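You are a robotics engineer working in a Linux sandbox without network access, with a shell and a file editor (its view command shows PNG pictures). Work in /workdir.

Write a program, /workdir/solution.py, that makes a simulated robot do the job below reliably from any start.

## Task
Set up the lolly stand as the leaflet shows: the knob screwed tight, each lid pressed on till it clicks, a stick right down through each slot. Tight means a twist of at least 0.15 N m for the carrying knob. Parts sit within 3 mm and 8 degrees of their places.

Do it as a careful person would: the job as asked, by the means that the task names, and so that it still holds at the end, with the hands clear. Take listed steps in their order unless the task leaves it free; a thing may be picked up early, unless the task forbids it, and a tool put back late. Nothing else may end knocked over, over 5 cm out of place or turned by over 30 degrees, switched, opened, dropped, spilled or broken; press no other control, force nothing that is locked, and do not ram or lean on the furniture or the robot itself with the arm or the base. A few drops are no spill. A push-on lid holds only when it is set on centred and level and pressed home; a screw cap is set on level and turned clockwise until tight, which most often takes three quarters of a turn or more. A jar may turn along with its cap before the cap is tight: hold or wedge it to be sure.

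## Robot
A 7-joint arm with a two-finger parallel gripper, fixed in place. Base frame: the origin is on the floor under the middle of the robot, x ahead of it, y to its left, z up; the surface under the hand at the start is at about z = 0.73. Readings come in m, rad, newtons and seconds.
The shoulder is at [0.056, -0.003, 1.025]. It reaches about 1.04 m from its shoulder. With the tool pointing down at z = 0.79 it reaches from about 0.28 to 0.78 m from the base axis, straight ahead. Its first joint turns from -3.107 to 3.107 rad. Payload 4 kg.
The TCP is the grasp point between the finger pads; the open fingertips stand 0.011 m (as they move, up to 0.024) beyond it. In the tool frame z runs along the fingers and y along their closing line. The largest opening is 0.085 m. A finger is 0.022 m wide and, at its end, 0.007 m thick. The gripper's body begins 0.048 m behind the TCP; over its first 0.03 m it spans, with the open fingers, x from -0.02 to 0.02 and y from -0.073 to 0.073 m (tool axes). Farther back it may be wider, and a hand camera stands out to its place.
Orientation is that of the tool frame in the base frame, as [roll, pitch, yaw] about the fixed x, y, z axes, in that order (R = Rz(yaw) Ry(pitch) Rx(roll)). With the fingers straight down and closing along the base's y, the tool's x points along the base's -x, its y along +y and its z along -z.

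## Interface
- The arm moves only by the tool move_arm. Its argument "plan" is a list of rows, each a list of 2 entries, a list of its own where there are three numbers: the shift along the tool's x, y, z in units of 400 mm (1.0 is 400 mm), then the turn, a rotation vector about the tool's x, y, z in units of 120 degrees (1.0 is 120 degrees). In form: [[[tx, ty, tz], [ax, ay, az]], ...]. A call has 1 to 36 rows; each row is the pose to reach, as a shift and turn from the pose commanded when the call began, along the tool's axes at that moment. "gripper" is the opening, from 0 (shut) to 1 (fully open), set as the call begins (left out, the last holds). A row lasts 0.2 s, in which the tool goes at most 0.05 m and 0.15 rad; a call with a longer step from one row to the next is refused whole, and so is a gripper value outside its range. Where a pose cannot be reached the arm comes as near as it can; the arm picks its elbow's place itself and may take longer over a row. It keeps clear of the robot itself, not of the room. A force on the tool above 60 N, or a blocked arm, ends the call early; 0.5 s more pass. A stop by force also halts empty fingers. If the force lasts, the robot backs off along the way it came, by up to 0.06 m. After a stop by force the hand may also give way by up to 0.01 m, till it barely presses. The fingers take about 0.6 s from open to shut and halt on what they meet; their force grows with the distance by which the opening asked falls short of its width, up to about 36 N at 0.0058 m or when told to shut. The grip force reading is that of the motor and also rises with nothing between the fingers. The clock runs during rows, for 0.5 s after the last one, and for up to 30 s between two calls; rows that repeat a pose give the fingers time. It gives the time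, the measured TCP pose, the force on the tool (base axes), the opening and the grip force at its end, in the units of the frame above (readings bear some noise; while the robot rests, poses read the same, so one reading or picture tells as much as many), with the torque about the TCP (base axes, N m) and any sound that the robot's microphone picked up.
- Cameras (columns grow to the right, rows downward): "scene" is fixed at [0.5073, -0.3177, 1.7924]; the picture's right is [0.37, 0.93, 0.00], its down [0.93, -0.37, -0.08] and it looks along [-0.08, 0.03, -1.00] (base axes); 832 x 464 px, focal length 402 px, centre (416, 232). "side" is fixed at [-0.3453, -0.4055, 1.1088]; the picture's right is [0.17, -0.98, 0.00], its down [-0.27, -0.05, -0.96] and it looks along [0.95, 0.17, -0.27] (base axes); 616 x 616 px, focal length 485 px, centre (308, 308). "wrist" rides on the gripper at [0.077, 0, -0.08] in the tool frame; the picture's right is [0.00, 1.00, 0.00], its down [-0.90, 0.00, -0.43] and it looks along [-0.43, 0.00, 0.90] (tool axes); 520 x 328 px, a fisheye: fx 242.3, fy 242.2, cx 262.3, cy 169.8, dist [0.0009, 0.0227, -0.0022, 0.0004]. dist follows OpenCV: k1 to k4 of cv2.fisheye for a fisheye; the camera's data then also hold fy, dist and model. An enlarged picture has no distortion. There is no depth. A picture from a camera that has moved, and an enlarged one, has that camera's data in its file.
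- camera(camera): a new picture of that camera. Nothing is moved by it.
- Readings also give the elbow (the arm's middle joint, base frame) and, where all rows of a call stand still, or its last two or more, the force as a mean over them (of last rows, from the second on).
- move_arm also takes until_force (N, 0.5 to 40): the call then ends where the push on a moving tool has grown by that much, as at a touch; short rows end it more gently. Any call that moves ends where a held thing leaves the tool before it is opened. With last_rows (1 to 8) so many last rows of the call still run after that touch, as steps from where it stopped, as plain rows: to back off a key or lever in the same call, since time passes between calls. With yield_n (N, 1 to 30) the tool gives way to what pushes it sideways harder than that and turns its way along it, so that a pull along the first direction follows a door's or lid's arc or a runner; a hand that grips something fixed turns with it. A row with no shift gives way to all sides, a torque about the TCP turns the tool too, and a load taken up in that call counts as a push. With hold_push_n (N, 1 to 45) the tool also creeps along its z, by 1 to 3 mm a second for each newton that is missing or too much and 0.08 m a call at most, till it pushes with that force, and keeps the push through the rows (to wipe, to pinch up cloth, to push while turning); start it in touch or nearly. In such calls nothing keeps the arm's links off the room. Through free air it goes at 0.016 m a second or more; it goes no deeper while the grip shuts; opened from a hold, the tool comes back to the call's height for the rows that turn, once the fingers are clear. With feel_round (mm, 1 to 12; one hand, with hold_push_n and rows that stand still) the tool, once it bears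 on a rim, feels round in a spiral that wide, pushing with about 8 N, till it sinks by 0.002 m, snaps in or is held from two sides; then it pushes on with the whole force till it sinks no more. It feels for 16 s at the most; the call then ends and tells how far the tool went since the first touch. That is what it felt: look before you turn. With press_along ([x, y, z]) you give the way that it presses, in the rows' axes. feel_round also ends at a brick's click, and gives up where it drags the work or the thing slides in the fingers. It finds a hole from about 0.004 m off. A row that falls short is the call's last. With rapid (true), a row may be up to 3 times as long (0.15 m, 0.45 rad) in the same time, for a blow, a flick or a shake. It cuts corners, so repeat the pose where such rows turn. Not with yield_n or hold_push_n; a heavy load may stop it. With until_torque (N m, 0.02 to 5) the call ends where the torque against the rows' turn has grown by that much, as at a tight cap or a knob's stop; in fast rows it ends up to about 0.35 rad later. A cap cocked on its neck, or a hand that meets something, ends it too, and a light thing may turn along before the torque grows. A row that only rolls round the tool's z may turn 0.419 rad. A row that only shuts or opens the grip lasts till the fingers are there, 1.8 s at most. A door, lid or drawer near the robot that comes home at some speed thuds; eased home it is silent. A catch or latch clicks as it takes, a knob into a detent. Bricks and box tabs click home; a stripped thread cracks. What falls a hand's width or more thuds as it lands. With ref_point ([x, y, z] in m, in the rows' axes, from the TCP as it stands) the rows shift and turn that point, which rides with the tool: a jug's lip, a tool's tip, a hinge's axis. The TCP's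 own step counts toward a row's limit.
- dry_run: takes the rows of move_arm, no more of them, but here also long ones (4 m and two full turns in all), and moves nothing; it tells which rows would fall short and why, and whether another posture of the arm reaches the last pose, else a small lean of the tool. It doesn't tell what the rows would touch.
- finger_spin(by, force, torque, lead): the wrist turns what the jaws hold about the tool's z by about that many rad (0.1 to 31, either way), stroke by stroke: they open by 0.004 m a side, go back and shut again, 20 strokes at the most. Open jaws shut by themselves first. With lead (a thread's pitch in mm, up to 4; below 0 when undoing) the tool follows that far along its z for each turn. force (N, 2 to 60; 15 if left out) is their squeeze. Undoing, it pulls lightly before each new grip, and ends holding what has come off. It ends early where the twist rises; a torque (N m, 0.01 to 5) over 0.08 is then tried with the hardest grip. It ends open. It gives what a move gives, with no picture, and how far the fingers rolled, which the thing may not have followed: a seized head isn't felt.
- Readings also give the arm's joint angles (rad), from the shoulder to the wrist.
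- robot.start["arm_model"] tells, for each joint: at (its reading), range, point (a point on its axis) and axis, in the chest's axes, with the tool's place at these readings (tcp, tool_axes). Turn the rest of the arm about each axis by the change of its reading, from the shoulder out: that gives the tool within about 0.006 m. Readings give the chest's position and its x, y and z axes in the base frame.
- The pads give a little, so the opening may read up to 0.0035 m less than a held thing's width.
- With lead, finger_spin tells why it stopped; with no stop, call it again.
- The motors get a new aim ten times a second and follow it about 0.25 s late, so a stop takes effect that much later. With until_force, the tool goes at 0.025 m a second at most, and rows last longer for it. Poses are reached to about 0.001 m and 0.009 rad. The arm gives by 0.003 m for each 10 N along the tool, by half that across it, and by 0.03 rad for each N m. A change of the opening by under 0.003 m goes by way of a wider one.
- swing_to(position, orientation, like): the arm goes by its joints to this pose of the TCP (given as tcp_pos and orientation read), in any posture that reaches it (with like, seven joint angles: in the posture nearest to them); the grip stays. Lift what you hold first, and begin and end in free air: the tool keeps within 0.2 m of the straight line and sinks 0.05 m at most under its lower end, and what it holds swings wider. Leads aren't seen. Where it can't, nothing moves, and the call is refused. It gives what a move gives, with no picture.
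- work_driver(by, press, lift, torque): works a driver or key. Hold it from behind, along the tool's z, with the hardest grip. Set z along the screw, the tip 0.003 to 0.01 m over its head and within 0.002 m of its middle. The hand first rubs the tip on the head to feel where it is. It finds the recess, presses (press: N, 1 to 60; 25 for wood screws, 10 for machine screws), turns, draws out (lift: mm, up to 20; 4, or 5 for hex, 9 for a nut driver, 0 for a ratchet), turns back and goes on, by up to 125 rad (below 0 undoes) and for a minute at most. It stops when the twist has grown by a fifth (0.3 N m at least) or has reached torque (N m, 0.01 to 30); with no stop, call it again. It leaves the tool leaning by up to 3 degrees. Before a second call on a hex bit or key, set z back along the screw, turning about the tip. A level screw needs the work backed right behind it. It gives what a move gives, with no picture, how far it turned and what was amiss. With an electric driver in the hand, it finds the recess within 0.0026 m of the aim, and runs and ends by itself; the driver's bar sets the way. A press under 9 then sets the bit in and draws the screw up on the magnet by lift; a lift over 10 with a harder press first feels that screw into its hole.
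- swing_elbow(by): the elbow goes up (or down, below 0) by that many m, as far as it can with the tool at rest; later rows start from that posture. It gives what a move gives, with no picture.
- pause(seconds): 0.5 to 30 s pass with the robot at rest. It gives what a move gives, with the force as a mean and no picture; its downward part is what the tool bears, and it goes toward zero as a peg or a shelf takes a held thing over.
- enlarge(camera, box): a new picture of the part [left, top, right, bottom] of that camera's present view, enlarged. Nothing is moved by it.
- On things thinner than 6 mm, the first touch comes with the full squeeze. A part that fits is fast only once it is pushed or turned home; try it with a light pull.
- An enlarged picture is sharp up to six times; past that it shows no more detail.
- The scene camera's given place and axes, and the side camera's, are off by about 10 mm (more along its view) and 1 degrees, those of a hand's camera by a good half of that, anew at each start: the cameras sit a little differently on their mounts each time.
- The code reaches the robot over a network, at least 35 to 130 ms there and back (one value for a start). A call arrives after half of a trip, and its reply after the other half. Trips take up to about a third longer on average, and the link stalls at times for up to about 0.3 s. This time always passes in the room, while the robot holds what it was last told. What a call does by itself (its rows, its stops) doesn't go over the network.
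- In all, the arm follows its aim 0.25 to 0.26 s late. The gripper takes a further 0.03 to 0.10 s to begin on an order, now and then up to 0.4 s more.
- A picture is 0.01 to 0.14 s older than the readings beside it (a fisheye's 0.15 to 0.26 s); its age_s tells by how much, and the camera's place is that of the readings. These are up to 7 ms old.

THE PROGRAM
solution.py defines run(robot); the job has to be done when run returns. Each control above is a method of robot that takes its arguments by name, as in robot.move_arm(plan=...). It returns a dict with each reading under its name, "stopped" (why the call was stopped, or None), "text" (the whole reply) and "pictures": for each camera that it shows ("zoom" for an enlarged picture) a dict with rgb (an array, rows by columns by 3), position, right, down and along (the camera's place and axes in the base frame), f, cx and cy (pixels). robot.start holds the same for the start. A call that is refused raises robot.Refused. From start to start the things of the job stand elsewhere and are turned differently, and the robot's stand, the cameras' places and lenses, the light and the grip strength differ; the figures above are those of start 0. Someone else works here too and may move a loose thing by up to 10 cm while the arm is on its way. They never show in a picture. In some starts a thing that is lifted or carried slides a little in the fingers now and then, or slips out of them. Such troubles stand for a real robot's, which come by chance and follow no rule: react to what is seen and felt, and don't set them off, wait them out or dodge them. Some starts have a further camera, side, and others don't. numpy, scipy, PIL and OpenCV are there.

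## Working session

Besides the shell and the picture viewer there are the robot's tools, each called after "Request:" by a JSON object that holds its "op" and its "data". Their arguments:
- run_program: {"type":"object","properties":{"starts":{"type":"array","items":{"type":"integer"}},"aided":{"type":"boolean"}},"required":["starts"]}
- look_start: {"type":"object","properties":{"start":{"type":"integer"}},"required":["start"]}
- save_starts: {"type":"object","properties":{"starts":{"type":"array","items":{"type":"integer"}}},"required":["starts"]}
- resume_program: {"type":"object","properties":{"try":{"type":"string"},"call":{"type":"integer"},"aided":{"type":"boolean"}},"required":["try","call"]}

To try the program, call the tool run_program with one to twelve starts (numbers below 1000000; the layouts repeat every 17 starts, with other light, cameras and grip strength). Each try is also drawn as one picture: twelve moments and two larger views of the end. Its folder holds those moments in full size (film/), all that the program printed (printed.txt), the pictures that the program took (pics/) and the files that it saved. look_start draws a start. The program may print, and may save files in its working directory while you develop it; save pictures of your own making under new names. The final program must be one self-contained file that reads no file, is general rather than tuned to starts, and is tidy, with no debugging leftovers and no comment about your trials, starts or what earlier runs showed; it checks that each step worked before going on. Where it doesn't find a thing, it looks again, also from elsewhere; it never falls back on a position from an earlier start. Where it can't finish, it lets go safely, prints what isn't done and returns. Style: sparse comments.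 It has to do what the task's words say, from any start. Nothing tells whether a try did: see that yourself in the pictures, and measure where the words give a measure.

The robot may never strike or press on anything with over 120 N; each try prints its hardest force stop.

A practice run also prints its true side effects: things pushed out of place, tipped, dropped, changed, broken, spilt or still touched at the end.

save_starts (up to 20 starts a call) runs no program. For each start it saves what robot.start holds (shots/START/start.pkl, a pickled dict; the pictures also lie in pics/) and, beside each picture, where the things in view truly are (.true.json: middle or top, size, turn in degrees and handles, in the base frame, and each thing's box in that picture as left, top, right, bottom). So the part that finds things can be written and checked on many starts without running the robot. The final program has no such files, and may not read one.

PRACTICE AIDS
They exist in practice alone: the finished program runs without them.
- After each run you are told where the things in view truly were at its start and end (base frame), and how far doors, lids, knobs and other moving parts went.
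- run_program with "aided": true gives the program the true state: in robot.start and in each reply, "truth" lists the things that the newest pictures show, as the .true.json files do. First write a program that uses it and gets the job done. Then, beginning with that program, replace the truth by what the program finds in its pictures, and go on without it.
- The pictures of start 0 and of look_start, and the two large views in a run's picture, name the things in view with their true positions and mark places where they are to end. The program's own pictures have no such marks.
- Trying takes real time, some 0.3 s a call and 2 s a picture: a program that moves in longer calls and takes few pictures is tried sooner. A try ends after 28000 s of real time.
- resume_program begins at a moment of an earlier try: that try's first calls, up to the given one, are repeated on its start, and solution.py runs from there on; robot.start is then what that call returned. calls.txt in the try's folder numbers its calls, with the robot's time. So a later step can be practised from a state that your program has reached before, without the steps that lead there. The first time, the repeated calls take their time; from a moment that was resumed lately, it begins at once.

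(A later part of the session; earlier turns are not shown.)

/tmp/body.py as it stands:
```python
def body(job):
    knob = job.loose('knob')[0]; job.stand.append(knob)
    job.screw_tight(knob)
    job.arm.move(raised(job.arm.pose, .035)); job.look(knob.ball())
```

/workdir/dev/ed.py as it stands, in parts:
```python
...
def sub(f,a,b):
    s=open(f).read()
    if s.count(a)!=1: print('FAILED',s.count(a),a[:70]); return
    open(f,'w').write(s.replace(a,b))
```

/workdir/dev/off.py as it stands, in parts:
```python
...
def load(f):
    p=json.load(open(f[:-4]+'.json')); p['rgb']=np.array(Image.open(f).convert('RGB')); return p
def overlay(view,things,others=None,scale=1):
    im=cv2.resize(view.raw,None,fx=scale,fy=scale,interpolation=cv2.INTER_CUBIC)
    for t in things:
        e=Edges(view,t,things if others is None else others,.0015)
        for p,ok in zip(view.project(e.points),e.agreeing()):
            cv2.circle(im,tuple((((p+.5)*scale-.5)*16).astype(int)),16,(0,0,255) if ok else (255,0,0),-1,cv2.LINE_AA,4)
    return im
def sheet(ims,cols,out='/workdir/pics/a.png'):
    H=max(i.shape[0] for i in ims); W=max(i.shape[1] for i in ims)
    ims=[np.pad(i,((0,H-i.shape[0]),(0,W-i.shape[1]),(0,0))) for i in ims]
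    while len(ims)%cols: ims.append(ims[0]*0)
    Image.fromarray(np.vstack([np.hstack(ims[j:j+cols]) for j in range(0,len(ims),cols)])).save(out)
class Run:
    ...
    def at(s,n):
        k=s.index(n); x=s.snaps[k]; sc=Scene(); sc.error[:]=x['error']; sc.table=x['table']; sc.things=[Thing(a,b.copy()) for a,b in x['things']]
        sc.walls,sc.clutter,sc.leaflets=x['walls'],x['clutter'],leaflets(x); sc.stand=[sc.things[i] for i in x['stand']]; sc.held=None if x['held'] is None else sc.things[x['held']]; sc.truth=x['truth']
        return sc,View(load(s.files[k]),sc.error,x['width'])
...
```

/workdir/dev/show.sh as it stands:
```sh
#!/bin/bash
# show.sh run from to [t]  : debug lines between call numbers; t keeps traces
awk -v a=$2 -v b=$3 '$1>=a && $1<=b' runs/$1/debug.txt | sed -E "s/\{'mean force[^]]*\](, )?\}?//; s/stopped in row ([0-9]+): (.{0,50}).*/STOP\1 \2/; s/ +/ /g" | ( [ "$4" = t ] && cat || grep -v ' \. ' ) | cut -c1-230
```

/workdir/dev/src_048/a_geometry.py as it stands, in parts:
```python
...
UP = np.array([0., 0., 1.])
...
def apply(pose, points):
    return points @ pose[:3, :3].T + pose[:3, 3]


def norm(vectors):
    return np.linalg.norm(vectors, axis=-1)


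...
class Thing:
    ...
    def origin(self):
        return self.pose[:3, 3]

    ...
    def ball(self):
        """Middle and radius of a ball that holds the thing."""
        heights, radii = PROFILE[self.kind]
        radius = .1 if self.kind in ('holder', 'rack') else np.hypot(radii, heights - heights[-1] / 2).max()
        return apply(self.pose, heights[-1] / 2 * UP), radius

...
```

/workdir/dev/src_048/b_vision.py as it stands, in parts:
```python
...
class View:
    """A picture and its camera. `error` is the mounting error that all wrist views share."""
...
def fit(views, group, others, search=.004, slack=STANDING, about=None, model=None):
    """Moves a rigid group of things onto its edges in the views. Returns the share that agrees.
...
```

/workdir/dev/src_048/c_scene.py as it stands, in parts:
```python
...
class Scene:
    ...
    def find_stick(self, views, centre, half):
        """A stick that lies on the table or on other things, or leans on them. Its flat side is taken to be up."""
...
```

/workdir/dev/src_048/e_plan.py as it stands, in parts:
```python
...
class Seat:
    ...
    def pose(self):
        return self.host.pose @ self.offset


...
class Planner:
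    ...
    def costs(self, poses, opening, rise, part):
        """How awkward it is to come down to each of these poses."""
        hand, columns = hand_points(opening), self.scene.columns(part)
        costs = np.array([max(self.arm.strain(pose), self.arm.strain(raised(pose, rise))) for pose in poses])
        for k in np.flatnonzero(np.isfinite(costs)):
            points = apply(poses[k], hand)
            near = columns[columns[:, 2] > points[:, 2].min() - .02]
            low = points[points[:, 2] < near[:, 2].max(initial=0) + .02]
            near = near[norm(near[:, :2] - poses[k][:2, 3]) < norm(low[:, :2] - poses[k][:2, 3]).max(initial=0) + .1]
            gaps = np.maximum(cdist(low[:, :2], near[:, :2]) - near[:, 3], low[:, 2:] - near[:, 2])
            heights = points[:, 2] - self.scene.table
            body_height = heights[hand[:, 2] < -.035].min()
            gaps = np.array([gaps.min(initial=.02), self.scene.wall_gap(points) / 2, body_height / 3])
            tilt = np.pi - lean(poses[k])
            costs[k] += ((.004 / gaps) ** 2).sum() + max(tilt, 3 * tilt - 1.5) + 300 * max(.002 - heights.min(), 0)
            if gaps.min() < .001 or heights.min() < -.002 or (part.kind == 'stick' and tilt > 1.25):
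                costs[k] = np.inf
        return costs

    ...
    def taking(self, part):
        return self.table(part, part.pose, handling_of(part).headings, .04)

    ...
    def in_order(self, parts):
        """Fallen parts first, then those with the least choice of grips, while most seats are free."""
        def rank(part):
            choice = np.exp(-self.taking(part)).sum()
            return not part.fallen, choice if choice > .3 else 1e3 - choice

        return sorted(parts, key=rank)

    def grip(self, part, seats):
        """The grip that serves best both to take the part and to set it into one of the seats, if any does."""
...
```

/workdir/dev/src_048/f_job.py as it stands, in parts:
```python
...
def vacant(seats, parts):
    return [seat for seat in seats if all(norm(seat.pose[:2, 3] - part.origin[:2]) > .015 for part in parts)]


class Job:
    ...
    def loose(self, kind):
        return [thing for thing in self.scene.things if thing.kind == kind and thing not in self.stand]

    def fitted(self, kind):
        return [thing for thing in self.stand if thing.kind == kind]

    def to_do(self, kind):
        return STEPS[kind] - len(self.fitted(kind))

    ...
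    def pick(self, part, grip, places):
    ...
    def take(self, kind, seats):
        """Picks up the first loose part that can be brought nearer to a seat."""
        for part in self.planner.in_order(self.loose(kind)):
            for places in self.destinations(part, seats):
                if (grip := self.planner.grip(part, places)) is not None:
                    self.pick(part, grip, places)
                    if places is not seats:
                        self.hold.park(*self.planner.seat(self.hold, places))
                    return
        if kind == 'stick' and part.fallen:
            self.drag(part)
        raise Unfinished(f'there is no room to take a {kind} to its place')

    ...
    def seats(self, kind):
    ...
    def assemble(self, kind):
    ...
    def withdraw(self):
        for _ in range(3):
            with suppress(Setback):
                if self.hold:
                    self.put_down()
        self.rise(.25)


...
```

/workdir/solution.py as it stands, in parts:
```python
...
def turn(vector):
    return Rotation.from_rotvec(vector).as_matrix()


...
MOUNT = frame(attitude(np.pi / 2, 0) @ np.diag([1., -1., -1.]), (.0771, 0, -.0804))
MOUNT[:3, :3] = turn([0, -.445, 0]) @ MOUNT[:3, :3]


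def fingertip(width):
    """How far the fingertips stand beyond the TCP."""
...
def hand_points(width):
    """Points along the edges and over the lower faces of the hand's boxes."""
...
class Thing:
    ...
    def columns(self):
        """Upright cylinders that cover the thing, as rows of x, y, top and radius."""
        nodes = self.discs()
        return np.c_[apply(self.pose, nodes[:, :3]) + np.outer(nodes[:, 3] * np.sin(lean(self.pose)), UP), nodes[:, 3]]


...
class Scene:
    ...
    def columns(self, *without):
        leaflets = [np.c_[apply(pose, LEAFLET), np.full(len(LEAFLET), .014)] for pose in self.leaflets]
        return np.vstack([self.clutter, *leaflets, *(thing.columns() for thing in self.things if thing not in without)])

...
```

View /tmp/m110.png

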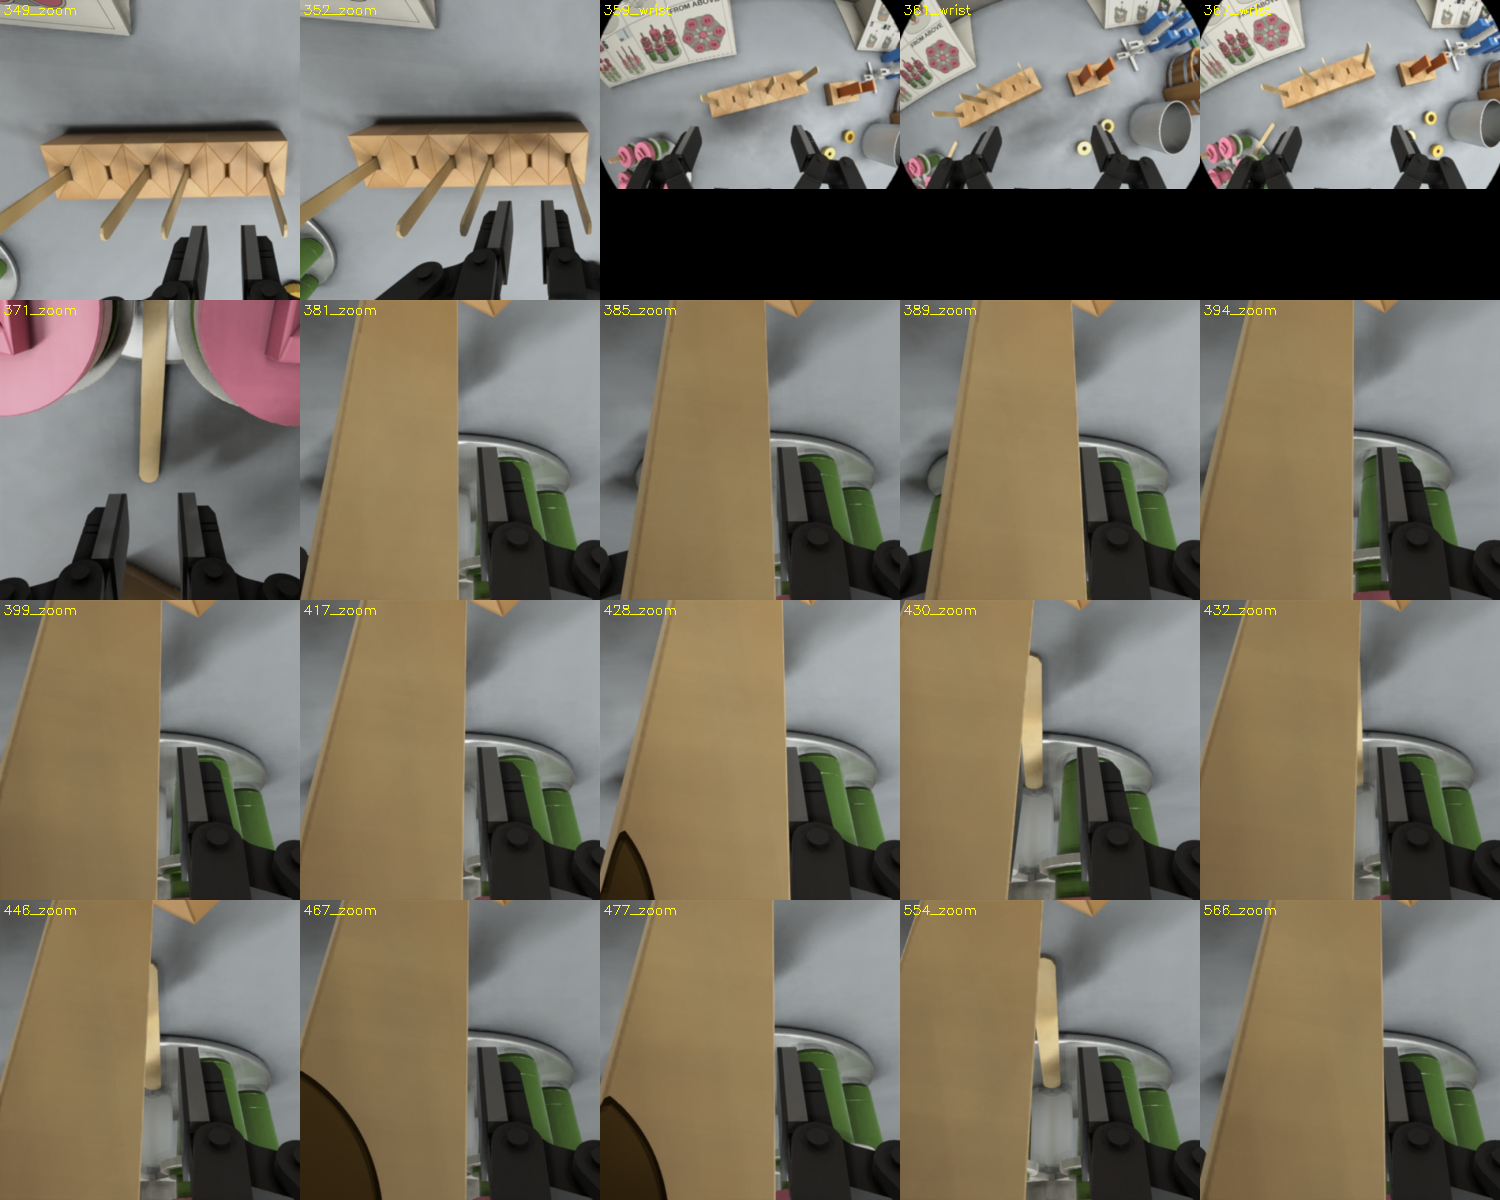

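```bash
cd /workdir && cat dev/off.py && cat dev/build.py && python dev/build.py
```

```text
import sys,glob,json,pickle,time,re,numpy as np
np.set_printoptions(precision=4,suppress=True,linewidth=200)
from PIL import Image
VERB=[True]
def log(*a):
    if VERB[0]: print(*a)
for f in sorted(glob.glob('/workdir/src/[a-y]_*.py')): exec(compile(open(f).read(),f,'exec'))
def truth(s):
    return json.load(open(f'/workdir/shots/{s%17}/pics/000_scene.true.json'))['things']
def load(f):
    p=json.load(open(f[:-4]+'.json')); p['rgb']=np.array(Image.open(f).convert('RGB')); return p
def overlay(view,things,others=None,scale=1):
    im=cv2.resize(view.raw,None,fx=scale,fy=scale,interpolation=cv2.INTER_CUBIC)
    for t in things:
        e=Edges(view,t,things if others is None else others,.0015)
        for p,ok in zip(view.project(e.points),e.agreeing()):
            cv2.circle(im,tuple((((p+.5)*scale-.5)*16).astype(int)),16,(0,0,255) if ok else (255,0,0),-1,cv2.LINE_AA,4)
    return im
def sheet(ims,cols,out='/workdir/pics/a.png'):
    H=max(i.shape[0] for i in ims); W=max(i.shape[1] for i in ims)
    ims=[np.pad(i,((0,H-i.shape[0]),(0,W-i.shape[1]),(0,0))) for i in ims]
    while len(ims)%cols: ims.append(ims[0]*0)
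    Image.fromarray(np.vstack([np.hstack(ims[j:j+cols]) for j in range(0,len(ims),cols)])).save(out)
class Run:
    def __init__(s,d):
        s.d=d=(glob.glob(f'/workdir/runs/{d}') or glob.glob(f'/workdir/runs/{d}*'))[0]; s.snaps=pickle.load(open(d+'/snaps.pkl','rb'))
        s.files=sorted([f for f in glob.glob(d+'/pics/*.png') if not f.split('/')[-1].startswith('000') and 'scene' not in f and 'side' not in f],key=lambda f:int(f.split('/')[-1].split('_')[0]))
    def index(s,n): return [k for k,x in enumerate(s.snaps) if x['n']==n][0]
    def at(s,n):
        k=s.index(n); x=s.snaps[k]; sc=Scene(); sc.error[:]=x['error']; sc.table=x['table']; sc.things=[Thing(a,b.copy()) for a,b in x['things']]
        sc.walls,sc.clutter,sc.leaflets=x['walls'],x['clutter'],leaflets(x); sc.stand=[sc.things[i] for i in x['stand']]; sc.held=None if x['held'] is None else sc.things[x['held']]; sc.truth=x['truth']
        return sc,View(load(s.files[k]),sc.error,x['width'])
    def views(s,error,a=0,b=None): return [View(load(f),error,x['width']) for f,x in list(zip(s.files,s.snaps))[a:b]]

def leaflets(x):
    if 'leaflets' in x: return x['leaflets']
    L=x['leaflet']
    if not len(L): return []
    yaw=bearing(L[23,:3]-L[0,:3]); return [upright(L[0,:3]-turn(yaw*UP)@LEAFLET[0],yaw)]
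import glob,sys
final=len(sys.argv)>1
s=''.join(open(f).read() for f in sorted(glob.glob('/workdir/src/[a-y]_*.py')))
if final: s=''.join(l for l in s.splitlines(True) if not l.rstrip().endswith('#D'))
else: s+=open('/workdir/src/z_debug.py').read()
open('/workdir/solution.py','w').write(s); compile(s,'s','exec'); print(len(s.splitlines()),'lines')
1901 lines
```

Request:
{"op": "run_program", "data": {"starts": [110], "aided": true}}

```text
start 110: the program ran to its end; ended at 935 s after 415 calls; force stops 0; side effects: none; picture: runs/049_start110/film.png
truly, at the start (base frame, m): lolly stand base middle [0.558, 0.154, 0.777], turned 161.0 degrees; ring holder middle [0.732, 0.395, 0.741], turned -57.0 degrees; lolly mould middle [0.347, 0.093, 0.767], turned 65.0 degrees; lolly stick middle [0.698, -0.014, 0.795], turned 7.0 degrees; lolly mould middle [0.407, 0.236, 0.767], turned -1.0 degrees; lolly stick middle [0.701, -0.046, 0.795], turned 7.0 degrees; lolly mould middle [0.614, -0.09, 0.767], turned -2.0 degrees; lolly stick middle [0.705, -0.08, 0.795], turned 7.0 degrees; lolly mould middle [0.699, 0.157, 0.767], turned 20.0 degrees; lolly stick middle [0.709, -0.11, 0.795], turned 7.0 degrees; lolly mould middle [0.435, -0.068, 0.767], turned 33.0 degrees; lolly stick middle [0.713, -0.144, 0.795], turned 7.0 degrees; lolly mould middle [0.523, -0.107, 0.767], turned -80.0 degrees; lolly stick middle [0.717, -0.173, 0.795], turned 7.0 degrees; carrying knob middle [0.349, 0.269, 0.759], turned 78.0 degrees; mould lid middle [0.336, 0.357, 0.741], turned 87.0 degrees
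truly, at the end (base frame, m): lolly stand base middle [0.556, 0.153, 0.777], turned 160.0 degrees; ring holder middle [0.556, 0.153, 0.798], turned -80.0 degrees; lolly mould middle [0.604, 0.191, 0.776], turned 68.0 degrees; lolly stick middle [0.508, 0.112, 0.799], turned 41.0 degrees; lolly mould middle [0.545, 0.213, 0.776], turned 62.0 degrees; lolly stick middle [0.604, 0.191, 0.799], turned 41.0 degrees; lolly mould middle [0.615, 0.132, 0.776], turned -15.0 degrees; lolly stick middle [0.545, 0.213, 0.799], turned 39.0 degrees; lolly mould middle [0.508, 0.113, 0.776], turned 24.0 degrees; lolly stick middle [0.498, 0.174, 0.799], turned 40.0 degrees; lolly mould middle [0.498, 0.174, 0.776], turned 17.0 degrees; lolly stick middle [0.615, 0.132, 0.799], turned 44.0 degrees; lolly mould middle [0.565, 0.092, 0.776], turned -148.0 degrees; lolly stick middle [0.565, 0.091, 0.799], turned 39.0 degrees; carrying knob middle [0.556, 0.153, 0.838], turned 81.0 degrees; mould lid middle [0.565, 0.092, 0.814], turned 38.0 degrees
The lolly stand is set up.
```

```bash
cd /workdir && dev/show.sh 049_start110 285 420 | grep -v "vs truth" | cut -c1-170 | head -70
```

```text
287 714.5 seated lid share 0.92 shift [-0.2 0.2 -0.1] turn [ 0. 0. -0.]
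287 714.5 askew 0.7739
287 714.5 grip lid [0.415 0.3025 0.7297] style [0.002 0.25 ] heading 0.0 cost 1.595
289 720.1 located lid share 0.91 shift [ 0.2 -0.1 -0. ] turn [-0. 0. 2.6]
292 723.3 located lid share 0.90 shift [ 0.2 0. -0. ] turn [-0. -0. -0.1]
293 725.1 gripped 0.0437
293 725.1 seat costs [1.4271]
296 729.6 in hand lid [0.99 0.97 0.99 0.93] shift [-0.4 0.3 1. ] turn [-0.3 0.3 0. ]
296 729.6 stand share 0.50 shift [ 1. -0.9 -0. ] turn [-0. -0. 0.3]
296 729.6 host mould share 0.62 shift [ 0. 0. -0.] turn [ 0. 0. -0.]
301 739.1 touch True [ 0.0791 -0.3516 -1.1654]
304 742.0 seated lid share 0.93 shift [-0. 0. 0.] turn [ 0. 0. -0.]
304 742.0 askew -0.1013
304 742.0 grip stick [ 0.7023 -0.0468 0.7377] style [0.096 0. ] heading 0.1173 cost -9.0072
306 746.0 located rack share 0.96 shift [-0.1 -0.2 -1.1] turn [0. 0. 0.]
309 749.0 located rack share 0.97 shift [-0.3 0. -0.2] turn [ 0. 0. -0.]
310 750.8 gripped 0.002
310 750.8 seat costs [-9.3887 -8.0267 -8.8568 -9.5377 -8.6556 -8.0948]
313 755.5 stand share 0.58 shift [-0.7 -0.5 -0. ] turn [-0. 0. -0.3]
313 755.5 host lid share 0.77 shift [ 0.1 -0. 0. ] turn [-0. 0. -0.]
318 768.6 touch True [ 0.4261 -1.1069 -1.5599]
321 771.5 wood 0.088 1.0
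321 771.5 grip stick [ 0.7132 -0.1423 0.7364] style [0.096 0. ] heading 0.1168 cost -8.7149
323 775.6 located rack share 1.00 shift [-0.5 -0.2 0. ] turn [-0. -0. 0.3]
326 778.6 located rack share 1.00 shift [-0.1 -0. -0.2] turn [ 0. -0. -0.]
327 780.4 gripped 0.0021
327 780.4 seat costs [-9.3673 -8.0098 -8.8449 -8.6323 -8.0814]
330 785.7 stand share 0.50 shift [-0.1 0.6 -0. ] turn [-0. 0. 0.1]
330 785.7 host lid share 0.77 shift [-0. 0.1 0. ] turn [ 0. 0. -0.]
333 796.1 touch True [ 0.9704 0.7828 -1.8986]
336 799.0 wood 0.088 1.0
336 799.0 grip stick [ 0.705 -0.079 0.7362] style [0.096 0. ] heading 0.1217 cost -8.3181
338 802.3 located rack share 1.00 shift [ 0. -1.1 0.2] turn [-0. 0. 0.]
341 805.3 located rack share 0.99 shift [ 0.1 0.2 -0.1] turn [ 0. 0. -0.]
342 807.1 gripped 0.002
342 807.1 seat costs [-8.0343 -8.8874 -8.6781 -8.1269]
343 809.0 SETBACK STOP6 the held thing left the tool; the commanded pose i
344 809.0 DROPPED [ 0.7051 -0.0799 0.7362] [([0.704, -0.08, 0.795], 0)]
345 810.5 grip stick [ 0.7051 -0.0799 0.7362] style [0.096 0. ] heading 0.1218 cost -8.3181
347 813.0 located rack share 1.00 shift [-0. -0.1 0.4] turn [-0. 0. 0.1]
350 816.0 located rack share 1.00 shift [-0.3 0.1 -0. ] turn [ 0. -0. -0.]
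351 817.8 gripped 0.0023
351 817.8 seat costs [-8.0287 -8.8748 -8.6781 -8.1182]
354 822.8 stand share 0.52 shift [ 0.7 -1. -0. ] turn [ 0. -0. -0.4]
354 822.8 host lid share 0.71 shift [-0.1 -0.1 0. ] turn [ 0. 0. -0.]
359 835.6 touch True [-0.3245 -0.3673 -1.5114]
362 838.4 wood 0.088 1.0
362 838.4 grip stick [ 0.7165 -0.1752 0.7366] style [0.096 0.12 ] heading 0.1227 cost -8.3987
364 842.7 located rack share 1.00 shift [ 0.1 -0. -0.4] turn [-0. -0. 0.1]
367 845.8 located rack share 1.00 shift [-0.3 -0. 0.1] turn [-0. -0. -0.]
368 847.8 gripped 0.0021
368 847.8 seat costs [-7.8999 -8.5781 -8.0308]
371 852.2 stand share 0.55 shift [ 0.7 0.8 -0. ] turn [-0. -0. 0.3]
371 852.2 host lid share 0.80 shift [-0.3 0.1 0. ] turn [ 0. 0. -0.]
374 858.8 touch True [ 0.9382 0.7532 78.9388]
376 867.9 touch True [-1.3618 -0.7468 -1.5612]
379 870.7 wood 0.088 1.0
379 870.7 grip stick [ 0.7085 -0.1117 0.7363] style [0.096 0. ] heading 0.1248 cost -8.0261
381 874.2 located rack share 1.00 shift [-0.4 -0.7 -0.1] turn [-0. -0. -0.1]
384 877.2 located rack share 0.99 shift [ 0.2 0.1 -0. ] turn [-0. -0. -0.1]
385 879.0 gripped 0.0021
385 879.0 seat costs [-8.0135 -8.0884]
388 884.5 stand share 0.52 shift [ 0. -0.5 -0. ] turn [ 0. -0. -0.3]
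388 884.5 host lid share 0.83 shift [ 0.2 -0.3 0. ] turn [ 0. 0. -0.]
392 896.3 touch True [ 0.0442 -0.0132 -0.9763]
395 899.1 wood 0.088 1.0
395 899.1 grip stick [ 0.6966 -0.017 0.7362] style [0.096 0. ] heading 0.1223 cost -7.974
397 902.6 located rack share 1.00 shift [-0.6 0.2 0.9] turn [-0. -0. -0.1]
400 905.6 located rack share 1.00 shift [-0.1 -0.3 -0.5] turn [-0. 0. -0.]
401 907.4 gripped 0.0019
```

```bash
cd /workdir && cat > dev/t_110.py <<'EOF'
exec(open('/workdir/dev/off.py').read())
R=Run('049_start110'); sc,_=R.at(321)
# the second stick is gone from the rack
st=[t for t in sc.things if t.kind=='stick' and t not in sc.stand]
sc.things.remove(min(st,key=lambda t:norm(t.origin[:2]-[.713,-.144])))
d='/workdir/runs/048_start110/pics/'
def V(n,w=.085):
    p=load(glob.glob(d+f'{n}_*.png')[0]); v=View(p,sc.error,w); v.raw=p['rgb']; return v
v=V(332,.016); print('stand',fit([v],sc.stand,sc.things))
ims=[]
for group,z in (((361,363,365,367),371),((367,375,377,379),381)):
    views=[V(n) for n in group]
    t=time.time(); f=sc.find_stick(views,np.array([.713,-.144,sc.table]),.3); print(time.time()-t)
    if f:
        s=f[0]; print('found',s.ball()[0],apply(s.pose,np.outer([0,.114],UP)))
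        v=V(z,.02); ims.append(overlay(v,[s],sc.things))
        print('share',fit([v],[s],sc.things,.008), s.ball()[0]); ims.append(overlay(v,[s],sc.things))
sheet([cv2.resize(i,(500,500)) for i in ims],2)
EOF
python dev/t_110.py
```

```text
stand 0.39196675900277006
fallen stick 0.73825806 0.018
   stick [0.6268 0.0701 0.7375] [0.59 0.62 0.57 0.54 0.5  0.49 0.44 0.45 0.41 0.36 0.37 0.34 0.34 0.43]
4.694233655929565
found [0.6238 0.0724 0.7479] [[0.6661 0.0383 0.7307]
 [0.5816 0.1066 0.7651]]
share 0.022222222222222223 [0.6213 0.0691 0.7479]
fallen stick 0.6193083 0.0
   stick [0.6403 0.0555 0.7325] [0.42 0.37 0.39 0.38 0.36 0.37 0.38 0.4  0.43 0.43 0.49 0.5  0.53 0.38]
fallen stick 0.5431178 0.05399999999999999
   stick [ 0.6675 -0.2974  0.7769] [0.58 0.49 0.19 0.44 0.21 0.23 0.31 0.38 0.35 0.36 0.38 0.33 0.3  0.26]
7.524184942245483
found [ 0.6675 -0.2974  0.7759] [[ 0.6788 -0.3415  0.7415]
 [ 0.6563 -0.2534  0.8103]]
share 0.0 [ 0.6675 -0.2974  0.7759]
```

View /workdir/pics/a.png

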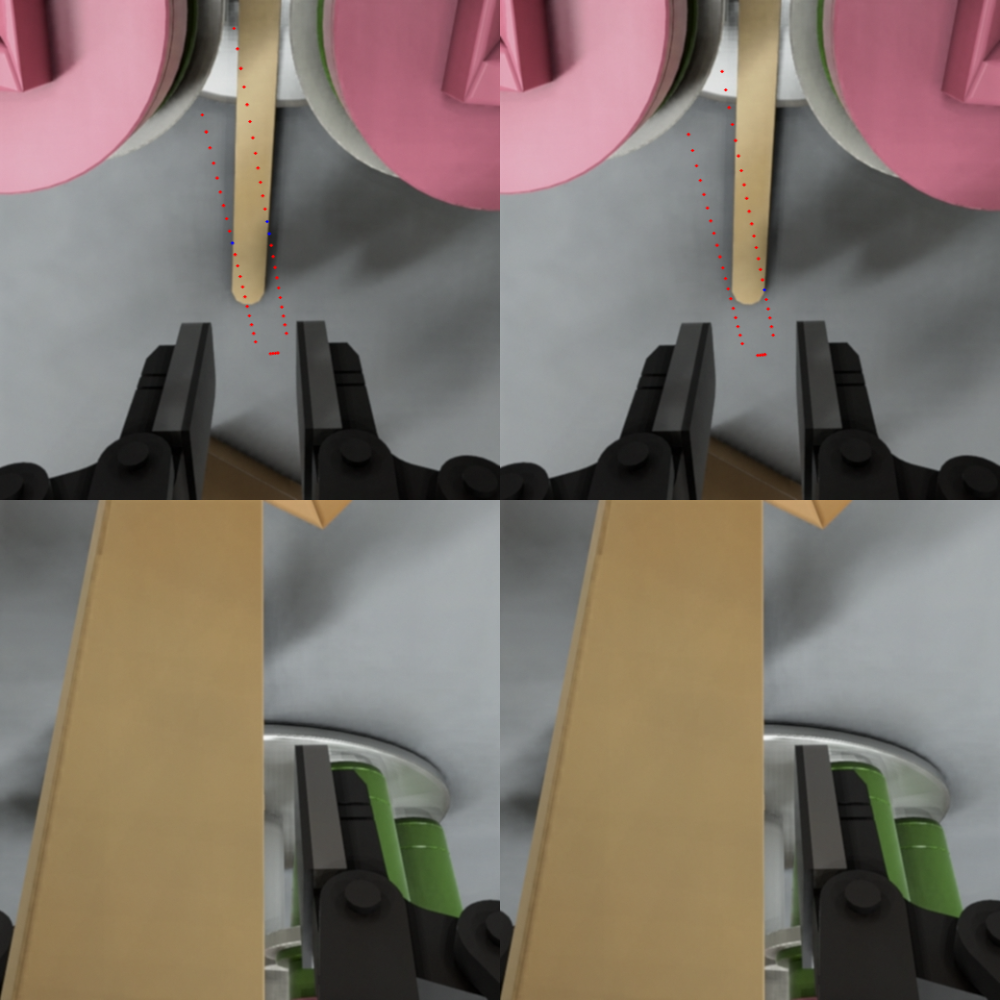

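```bash
cd /workdir && cp dev/final_048.py solution.py && cat dev/ed.py && grep -n "#D" src/e_plan.py src/f_job.py | sed -n 1,60p | cut -c1-140 && cat dev/b_pinch.py && cat > /tmp/e1.py <<'EOF'
exec(open('/workdir/dev/ed.py').read())
sub(A, '''MOUNT[:3, :3] = turn([0, -.445, 0]) @ MOUNT[:3, :3]
''', '''MOUNT[:3, :3] = turn([0, -.445, 0]) @ MOUNT[:3, :3]
# The first stretch of the camera's line of sight to the fingers.
SIGHT = np.outer(np.linspace(1, .6, 10), MOUNT[:3, 3])
''')
sub(P, '''        hand, columns = hand_points(opening), self.scene.columns(part)
''', '''        hand, columns = hand_points(opening), self.scene.columns(part)
        if part.fallen:
            hand = np.vstack([hand, SIGHT])
''')
sub(P, '''        """Fallen parts first, then those with the least choice of grips, while most seats are free."""
        def rank(part):
            choice = np.exp(-self.taking(part)).sum()
            return not part.fallen, choice if choice > .3 else 1e3 - choice
''', '''        """Fallen parts first and those with the least choice of grips, while most seats are free; stubborn ones last."""
        def rank(part):
            choice = np.exp(-self.taking(part)).sum()
            stubborn = part.fallen and sum(norm(pose[:3, 3] - part.ball()[0]) < .12 for pose in self.arm.failed) > 3
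            return stubborn, not part.fallen, choice if choice > .3 else 1e3 - choice
''')
sub(J, '''                    self.pick(part, grip, places)
''', '''                    try:
                        self.pick(part, grip, places)
                    except Setback:
                        self.arm.failed += [part.pose @ grip] * int(part.fallen)
                        raise
''')
EOF
python /tmp/e1.py && cat > dev/t_110b.py <<'EOF'
exec(open('/workdir/dev/off.py').read())
R=Run('049_start110'); sc,_=R.at(321)
st=[t for t in sc.things if t.kind=='stick' and t not in sc.stand]
sc.things.remove(min(st,key=lambda t:norm(t.origin[:2]-[.713,-.144])))
d='/workdir/runs/048_start110/pics/'
def V(n,w=.085):
    p=load(glob.glob(d+f'{n}_*.png')[0]); v=View(p,sc.error,w); v.raw=p['rgb']; return v
class Rb: pass
rb=Rb(); rb.start=pickle.load(open('/workdir/shots/8/start.pkl','rb'))
job=Job(rb); job.scene=job.planner.scene=sc; job.stand=sc.stand; job.rack=job.loose('rack')[0]
for group in ((375,377,379),(421,423,425),(440,442,444)):
    f=sc.find_stick([V(n) for n in group],np.array([.62,.07,sc.table]),.3); s=f[0]; print('found',apply(s.pose,np.outer([0,.114],UP)).ravel())
    sc.things.append(s); seats=vacant(job.seats('stick'),job.fitted('stick')); keep=SIGHT.copy()
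    for use in (0,1):
        SIGHT=keep if use else keep[:0]
        g=job.planner.grip(s,seats)
        if g is None: print('none'); continue
        T=s.pose@g; print(use,'tcp',T[:3,3],'eye',(T@MOUNT)[:3,3],'z',T[:3,2])
    sc.things.remove(s)
EOF
python dev/t_110b.py
```

```text
A,B,C,D,P,J,Z=['/workdir/src/'+f for f in ('a_geometry.py','b_vision.py','c_scene.py','d_arm.py','e_plan.py','f_job.py','z_debug.py')]
def sub(f,a,b):
    s=open(f).read()
    if s.count(a)!=1: print('FAILED',s.count(a),a[:70]); return
    open(f,'w').write(s.replace(a,b))
src/e_plan.py:145:        log('grip', part.kind, part.origin, 'style', np.round(styles(handling)[style], 3), 'heading', wrap(part.yaw + HEAD
src/e_plan.py:154:        log('seat costs', costs.min(1))  #D
src/e_plan.py:211:                log('unbend')  #D
src/f_job.py:54:                log('DROPPED', hold.part.origin, [(t['centre'], t['tilt']) for t in self.robot.camera(camera='scene').get('t
src/f_job.py:84:            test_drop(self, way)  #D
src/f_job.py:94:        snap(self, view)  #D
src/f_job.py:172:            log('missing', missing)  #D
src/f_job.py:181:        compare(self, *scene.things)  #D
src/f_job.py:220:        log('followed', lead.kind, score, change(lead.pose, pose))  #D
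src/f_job.py:231:            compare(self, part)  #D
src/f_job.py:234:        before = part.pose  #D
src/f_job.py:238:        log('located', part.kind, 'share %.2f' % share, change(before, part.pose))  #D
src/f_job.py:239:        compare(self, part)  #D
src/f_job.py:247:        log('located rack', 'share %.2f' % share, change(before, rack.pose))  #D
src/f_job.py:269:        compare(self, *self.stand[:2])  #D
src/f_job.py:299:        log('gripped', arm.width)  #D
src/f_job.py:315:        log('tip over', self.arm.width)  #D
src/f_job.py:322:            log('under', under)  #D
src/f_job.py:337:            log('in hand', kind, np.round(shares, 2), change(gripped.pose, best.pose))  #D
src/f_job.py:340:                log('SLID')  #D
src/f_job.py:345:        compare(self, part)  #D
src/f_job.py:348:        before = host.pose  #D
src/f_job.py:350:        log('stand', 'share %.2f' % share, change(before, host.pose))  #D
src/f_job.py:359:            log('host', host.kind, 'share %.2f' % share, change(before, host.pose))  #D
src/f_job.py:362:        compare(self, host)  #D
src/f_job.py:408:            log('touch', touched, (arm.pose[:3, 3] - goal[:3, 3]) * 1e3)  #D
src/f_job.py:429:                    log('press', force, (arm.pose[:3, 3] - goal[:3, 3]) * 1e3)  #D
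src/f_job.py:440:            trace(arm, 'spin', {})  #D
src/f_job.py:461:        log('borne', borne)  #D
src/f_job.py:478:        log('seated', part.kind, 'share %.2f' % share, change(expected, part.pose))  #D
src/f_job.py:485:        compare(self, part)  #D
src/f_job.py:491:        log('askew', np.degrees(wrap(yaw - lid.yaw, np.pi)))  #D
src/f_job.py:499:            log('askew after', np.degrees(wrap(yaw - lid.yaw, np.pi)))  #D
src/f_job.py:540:            log('drag', touch[:3, 3], shift, np.pi - lean(touch))  #D
src/f_job.py:558:        log('haul', self.planner.haul(self.stand)[:3, 3], arm.width)  #D
src/f_job.py:620:                log('SETBACK', setback)  #D
src/f_job.py:646:        log(traceback.format_exc())  #D
def body(job):
    arm = job.arm; start = arm.pose
    def truth():
        return [(t['centre'], t['tilt']) for t in job.robot.camera(camera='scene')['truth'] if t['name'] == 'lolly stick' and 8 < t['tilt'] < 172]
    print(truth())
    arm.grip(0); print('w', arm.width, arm.reply['ft_force'])
    try:
        arm.move(raised(arm.pose, .02))
        for k in range(4):
            job.robot.pause(seconds=2); print(truth())
    except Setback as s: print(s)
fallen stick 0.7105361 0.0
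   stick [0.611  0.09   0.7366] [0.64 0.91 0.89 0.9  0.9  0.9  0.92 0.92 0.9  0.88 0.89 0.89 0.76 0.65]
found [0.6477 0.0468 0.7307 0.5742 0.1333 0.7414]
grip stick [0.5742 0.1333 0.7414] style [0.103 1.12 ] heading -0.8659376176610785 cost 5.94866951240489
0 tcp [0.6424 0.053  0.7554] eye [ 0.7122 -0.0289  0.7843] z [-0.3357  0.3947 -0.8553]
grip stick [0.5742 0.1333 0.7414] style [0.103 0.37 ] heading 0.7048587091338181 cost inf
none
fallen stick 0.6929455 0.0
   stick [0.6112 0.0902 0.7375] [0.53 0.88 0.88 0.89 0.89 0.88 0.88 0.89 0.89 0.89 0.89 0.73 0.74 0.44]
found [0.6478 0.0469 0.7307 0.5745 0.1334 0.743 ]
grip stick [0.5745 0.1334 0.743 ] style [0.103 1.12 ] heading -0.8682106739158897 cost 6.463380745028488
0 tcp [0.6427 0.0529 0.7556] eye [ 0.7125 -0.0295  0.7828] z [-0.3427  0.4047 -0.8478]
grip stick [0.5745 0.1334 0.743 ] style [0.103 0.37 ] heading 0.7025856528790078 cost inf
none
fallen stick 0.6561066 0.0
   stick [0.6113 0.09   0.737 ] [0.46 0.85 0.9  0.88 0.9  0.9  0.88 0.86 0.9  0.78 0.73 0.65 0.7  0.6 ]
found [0.6477 0.0467 0.7307 0.5747 0.1335 0.7428]
grip stick [0.5747 0.1335 0.7428] style [0.103 1.12 ] heading -0.8709848158354028 cost 6.268650034640603
0 tcp [0.6427 0.0527 0.7555] eye [ 0.7122 -0.0298  0.783 ] z [-0.3406  0.4046 -0.8487]
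grip stick [0.5747 0.1335 0.7428] style [0.103 0.37 ] heading 0.6998115109594942 cost inf
none
```

```bash
cd /workdir && cat > dev/b_110.py <<'EOF'
def body(job):
    gone = min(job.loose('stick'), key=lambda t: norm(t.origin[:2] - [.713, -.144]))
    job.scene.things.remove(gone); job.lost = gone
    job.assemble('stick'); job.withdraw(); print('left', job.to_do('stick'))
EOF
python dev/resume.py 049_start110 321 dev/b_110.py
```

```text
1910 lines
```

Request:
{"op": "resume_program", "data": {"try": "048_start110", "call": 320, "aided": true}}

```text
start 110: the program ran to its end; ended at 1153 s after 176 calls; force stops 0; side effects: none; picture: runs/050_start110/film.png
truly, at the start (base frame, m): lolly stand base middle [0.558, 0.154, 0.777], turned 161.0 degrees; ring holder middle [0.732, 0.395, 0.741], turned -57.0 degrees; lolly mould middle [0.347, 0.093, 0.767], turned 65.0 degrees; lolly stick middle [0.698, -0.014, 0.795], turned 7.0 degrees; lolly mould middle [0.407, 0.236, 0.767], turned -1.0 degrees; lolly stick middle [0.701, -0.046, 0.795], turned 7.0 degrees; lolly mould middle [0.614, -0.09, 0.767], turned -2.0 degrees; lolly stick middle [0.705, -0.08, 0.795], turned 7.0 degrees; lolly mould middle [0.699, 0.157, 0.767], turned 20.0 degrees; lolly stick middle [0.709, -0.11, 0.795], turned 7.0 degrees; lolly mould middle [0.435, -0.068, 0.767], turned 33.0 degrees; lolly stick middle [0.713, -0.144, 0.795], turned 7.0 degrees; lolly mould middle [0.523, -0.107, 0.767], turned -80.0 degrees; lolly stick middle [0.717, -0.173, 0.795], turned 7.0 degrees; carrying knob middle [0.349, 0.269, 0.759], turned 78.0 degrees; mould lid middle [0.336, 0.357, 0.741], turned 87.0 degrees
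truly, at the end (base frame, m): lolly stand base middle [0.558, 0.154, 0.777], turned 160.0 degrees; ring holder middle [0.557, 0.154, 0.798], turned -80.0 degrees; lolly mould middle [0.614, 0.132, 0.776], turned 71.0 degrees; lolly stick middle [0.569, 0.092, 0.799], turned 39.0 degrees; lolly mould middle [0.547, 0.215, 0.776], turned 61.0 degrees; lolly stick middle [0.606, 0.194, 0.799], turned 41.0 degrees; lolly mould middle [0.605, 0.193, 0.776], turned 47.0 degrees; lolly stick middle [0.499, 0.173, 0.799], turned 40.0 degrees; lolly mould middle [0.51, 0.114, 0.776], turned 23.0 degrees; lolly stick middle [0.614, 0.132, 0.799], turned 44.0 degrees; lolly mould middle [0.499, 0.173, 0.776], turned 14.0 degrees; lolly stick middle [0.247, 0.109, 0.731], turned -81.0 degrees; lolly mould middle [0.569, 0.093, 0.776], turned -155.0 degrees; lolly stick middle [0.548, 0.215, 0.799], turned 39.0 degrees; carrying knob middle [0.558, 0.154, 0.838], turned 82.0 degrees; mould lid middle [0.51, 0.114, 0.814], turned -141.0 degrees
))
    ~~~~~~~~~~~~^^^^^^^^^^^^^^^^^^^^^^^^^^^^^^^^^^^^^^^^
  File "solution.py", line 1804, in advance
    self.search(kind)
    ~~~~~~~~~~~^^^^^^
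  File "solution.py", line 1410, in search
    raise Unfinished(f'a {kind} is nowhere to be seen')
<run_path>.Unfinished: a stick is nowhere to be seen
```

```bash
cd /workdir && cp dev/final_048.py solution.py; dev/show.sh 050_start110 0 200 | grep -v -E "vs truth|located rack|host lid|stand share|  stick \[" | cut -c1-200 | head -90
```

```text
 7 765.1 fallen stick 0.5252 0.054
 7 765.1 stick [ 0.7025 -0.292 0.7675] [0.3 0.22 0.31 0.26 0.35 0.32 0.21 0.3 0.23 0.27 0.29 0.29 0.29 0.26]
 7 765.1 fallen stick 0.4842 0.018
 7 765.1 stick [ 0.7086 -0.3287 0.7533] [0.08 0.17 0.14 0.14 0.15 0.16 0.14 0.14 0.15 0.14 0.15 0.1 0.08 0.17]
 7 765.1 fallen stick 0.4856 0.054
 7 765.1 stick [ 0.7176 -0.2513 0.7644] [0.18 0.17 0.18 0.18 0.18 0.21 0.17 0.11 0.1 0.07 0.08 0.07 0.04 0.09]
 9 775.4 fallen stick 0.5364 0.054
 9 775.4 stick [ 0.7053 -0.2967 0.7581] [0.21 0.23 0.2 0.17 0.17 0.31 0.35 0.35 0.27 0.24 0.23 0.22 0.2 0.16]
 9 775.4 fallen stick 0.4882 0.018
 9 775.4 stick [ 0.7188 -0.3247 0.7573] [0.14 0.14 0.13 0.15 0.15 0.15 0.15 0.15 0.16 0.16 0.16 0.08 0.08 0.16]
 9 775.4 fallen stick 0.5074 0.054
 9 775.4 stick [ 0.7118 -0.2505 0.7789] [0.12 0.21 0.19 0.19 0.18 0.16 0.18 0.19 0.04 0.08 0.1 0.07 0.08 0.13]
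 11 789.4 fallen stick 0.7403 0.018
 11 789.4 stick [0.6262 0.069 0.7398] [0.61 0.57 0.58 0.53 0.48 0.43 0.4 0.37 0.39 0.38 0.37 0.32 0.29 0.41]
 11 789.4 grip stick [0.6653 0.0408 0.7307] style [0.103 0.37 ] heading -2.1963 cost inf
 11 789.4 grip stick [0.5794 0.1028 0.773 ] style [0.103 1.72 ] heading -0.6255 cost 1.77
 13 801.5 located stick share 0.04 shift [ 6.5 -1.7 0. ] turn [-0. -0. -1.6]
 13 801.5 SETBACK the stick is not where it was
 21 812.8 fallen stick 0.7137 0.0
 21 812.8 stick [0.6112 0.0903 0.7359] [0.89 0.89 0.89 0.89 0.9 0.89 0.89 0.9 0.88 0.88 0.88 0.88 0.89 0.56]
 21 812.8 grip stick [0.6477 0.0469 0.7307] style [0.103 0.37 ] heading -2.442 cost inf
 21 812.8 grip stick [0.5746 0.1338 0.7407] style [ 0.085 -1.42 ] heading 2.2703 cost 2.2254
 24 827.6 located stick share 1.00 shift [-0.7 -0.8 0. ] turn [-0. -0. 0.2]
 27 830.9 located stick share 1.00 shift [-0.2 -0.3 0. ] turn [-0. -0. -0.]
 28 832.7 gripped 0.01
 28 832.7 under 0.0633
 29 836.0 seat costs [1.4548 1.4193 1.4628 1.5554 1.4402 1.4052 1.4424 1.5453 1.5419 1.4599 1.4526 1.5429 1.5455 1.4364 1.4584 1.4375 1.5437]
 35 848.9 grip stick [0.43 0.4401 0.7307] style [ 0.103 -0.97 ] heading 0.8714 cost 7.7965
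 37 852.2 located stick share 1.00 shift [-0.7 0.9 0. ] turn [ 0. -0. 0.1]
 40 855.3 located stick share 1.00 shift [0.2 0.1 0. ] turn [ 0. -0. -0.]
 41 857.1 gripped 0.0099
 41 857.1 seat costs [ inf 1.8329 1.9218 inf 1.8983]
 43 864.4 SETBACK STOP19 the held thing left the tool; the commanded pose i
 44 864.4 DROPPED [0.4295 0.441 0.7307] [([0.247, 0.105, 0.734], 88)]
 45 865.7 grip stick [0.4295 0.441 0.7307] style [ 0.103 -0.97 ] heading 0.8725 cost 7.7965
 47 872.9 located stick share 0.00 shift [0. 0. 0.] turn [0. 0. 0.]
 47 872.9 SETBACK the stick is not where it was
 56 885.1 fallen stick 0.3069 0.054
 58 887.5 fallen stick 0.3069 0.054
 60 890.2 fallen stick 0.1373 0.018
 62 893.5 fallen stick 0.7538 0.0
 62 893.5 stick [0.2409 0.1069 0.7285] [0.93 0.93 0.89 0.89 1. 0.94 0.94 0.96 0.96 0.96 0.96 0.96 0.88 0.73]
 64 901.3 fallen stick 0.8236 0.0
 64 901.3 stick [0.2466 0.1095 0.7316] [0.53 0.9 0.9 0.9 0.9 1. 1. 0.9 0.9 0.9 0.9 0.9 0.9 0.69]
 66 909.5 fallen stick 0.8236 0.0
 66 909.5 stick [0.2466 0.1095 0.7316] [0.53 0.9 0.9 0.9 0.9 1. 1. 0.9 0.9 0.9 0.9 0.9 0.9 0.69]
 68 917.1 fallen stick 0.8236 0.0
 68 917.1 stick [0.2466 0.1095 0.7316] [0.49 0.9 0.9 0.9 0.9 1. 1. 1. 0.9 0.9 0.9 0.9 0.9 0.67]
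 70 923.5 fallen stick 0.9542 0.0
 70 923.5 stick [ 0.1872 -0.0211 0.722 ] [0.43 0.44 0.46 0.5 0.5 0.5 0.5 0.5 0.5 0.5 0.43 0.39 0.41 0.46]
 70 923.5 fallen stick 0.7898 0.0
 70 923.5 stick [0.2463 0.1096 0.7311] [1. 1. 1. 1. 1. 1. 1. 1. 1. 1. 0.97 0.97 1. 1. ]
 72 935.0 fallen stick 0.9542 0.0
 72 935.0 stick [ 0.1875 -0.0173 0.7226] [0.84 0.86 0.93 0.93 0.93 0.93 0.93 0.93 0.93 0.93 0.68 0.88 0.87 0.93]
 74 943.0 fallen stick 0.9542 0.0
 74 943.0 stick [ 0.1875 -0.0173 0.7226] [0.84 0.86 0.93 0.93 0.93 0.93 0.93 0.93 0.93 0.93 0.68 0.88 0.87 0.93]
 76 950.3 fallen stick 0.9542 0.0
 76 950.3 stick [ 0.1875 -0.0173 0.7226] [0.84 0.86 0.93 0.93 0.93 0.93 0.93 0.93 0.93 0.93 0.68 0.88 0.87 0.93]
 76 950.3 grip stick [ 0.7057 -0.0788 0.7364] style [0.096 0. ] heading 0.1168 cost -8.845
 87 971.4 followed rack 0.9561 shift [ 2. -18. 1.4] turn [ 0. -0. 2.7]
 87 971.4 SETBACK the rack is not where it was
 88 972.8 grip stick [ 0.7224 -0.1255 0.7377] style [0.096 0. ] heading 0.0698 cost -8.6592
 94 980.9 gripped 0.002
 94 980.9 seat costs [-9.3741 -8.0125 -8.8525 -8.6382 -8.0881]
102 994.9 touch True [ 0.7113 0.1386 79.534 ]
104 1004.0 touch True [-0.6887 -1.3614 -1.466 ]
107 1006.9 wood 0.088 1.0
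107 1006.9 grip stick [ 0.7218 -0.1901 0.7363] style [0.096 0.12 ] heading 0.022 cost -8.5533
113 1015.7 gripped 0.0019
113 1015.7 seat costs [-7.9339 -8.7614 -8.6147 -8.0611]
121 1031.2 touch True [-0.7274 -0.1996 79.2244]
123 1040.3 touch True [ 0.4726 0.2004 -1.7756]
126 1043.2 wood 0.088 1.0
126 1043.2 grip stick [ 0.7182 -0.0302 0.7363] style [0.096 0. ] heading 0.0195 cost -8.5938
132 1051.6 gripped 0.0018
132 1051.6 seat costs [-8.048 -8.6884 -8.1285]
139 1067.5 touch True [-1.2241 -0.8846 -0.7802]
142 1070.3 wood 0.088 1.0
142 1070.3 grip stick [ 0.7194 -0.0942 0.7365] style [0.096 0. ] heading 0.0202 cost -7.9796
148 1077.9 gripped 0.0021
148 1077.9 seat costs [-8.0446 -8.1234]
156 1096.7 touch True [ 0.1372 -0.5614 -1.491 ]
159 1099.5 wood 0.088 1.0
166 1111.2 fallen stick 0.8294 0.0
166 1111.2 stick [0.2469 0.1096 0.7316] [0.91 0.86 1. 0.91 0.91 1. 1. 0.91 0.91 0.91 0.91 0.91 0.91 0.82]
168 1117.7 fallen stick 0.8294 0.0
168 1117.7 stick [0.2469 0.1096 0.7316] [0.91 0.86 1. 0.91 0.91 1. 1. 0.91 0.91 0.91 0.91 0.91 0.91 0.82]
170 1125.1 fallen stick 0.9518 0.018
170 1125.1 stick [ 0.1971 -0.0064 0.7426] [0.29 0.41 0.5 0.46 0.5 0.5 0.5 0.5 0.5 0.48 0.5 0.34 0.3 0.47]
170 1125.1 fallen stick 0.8049 0.0
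```

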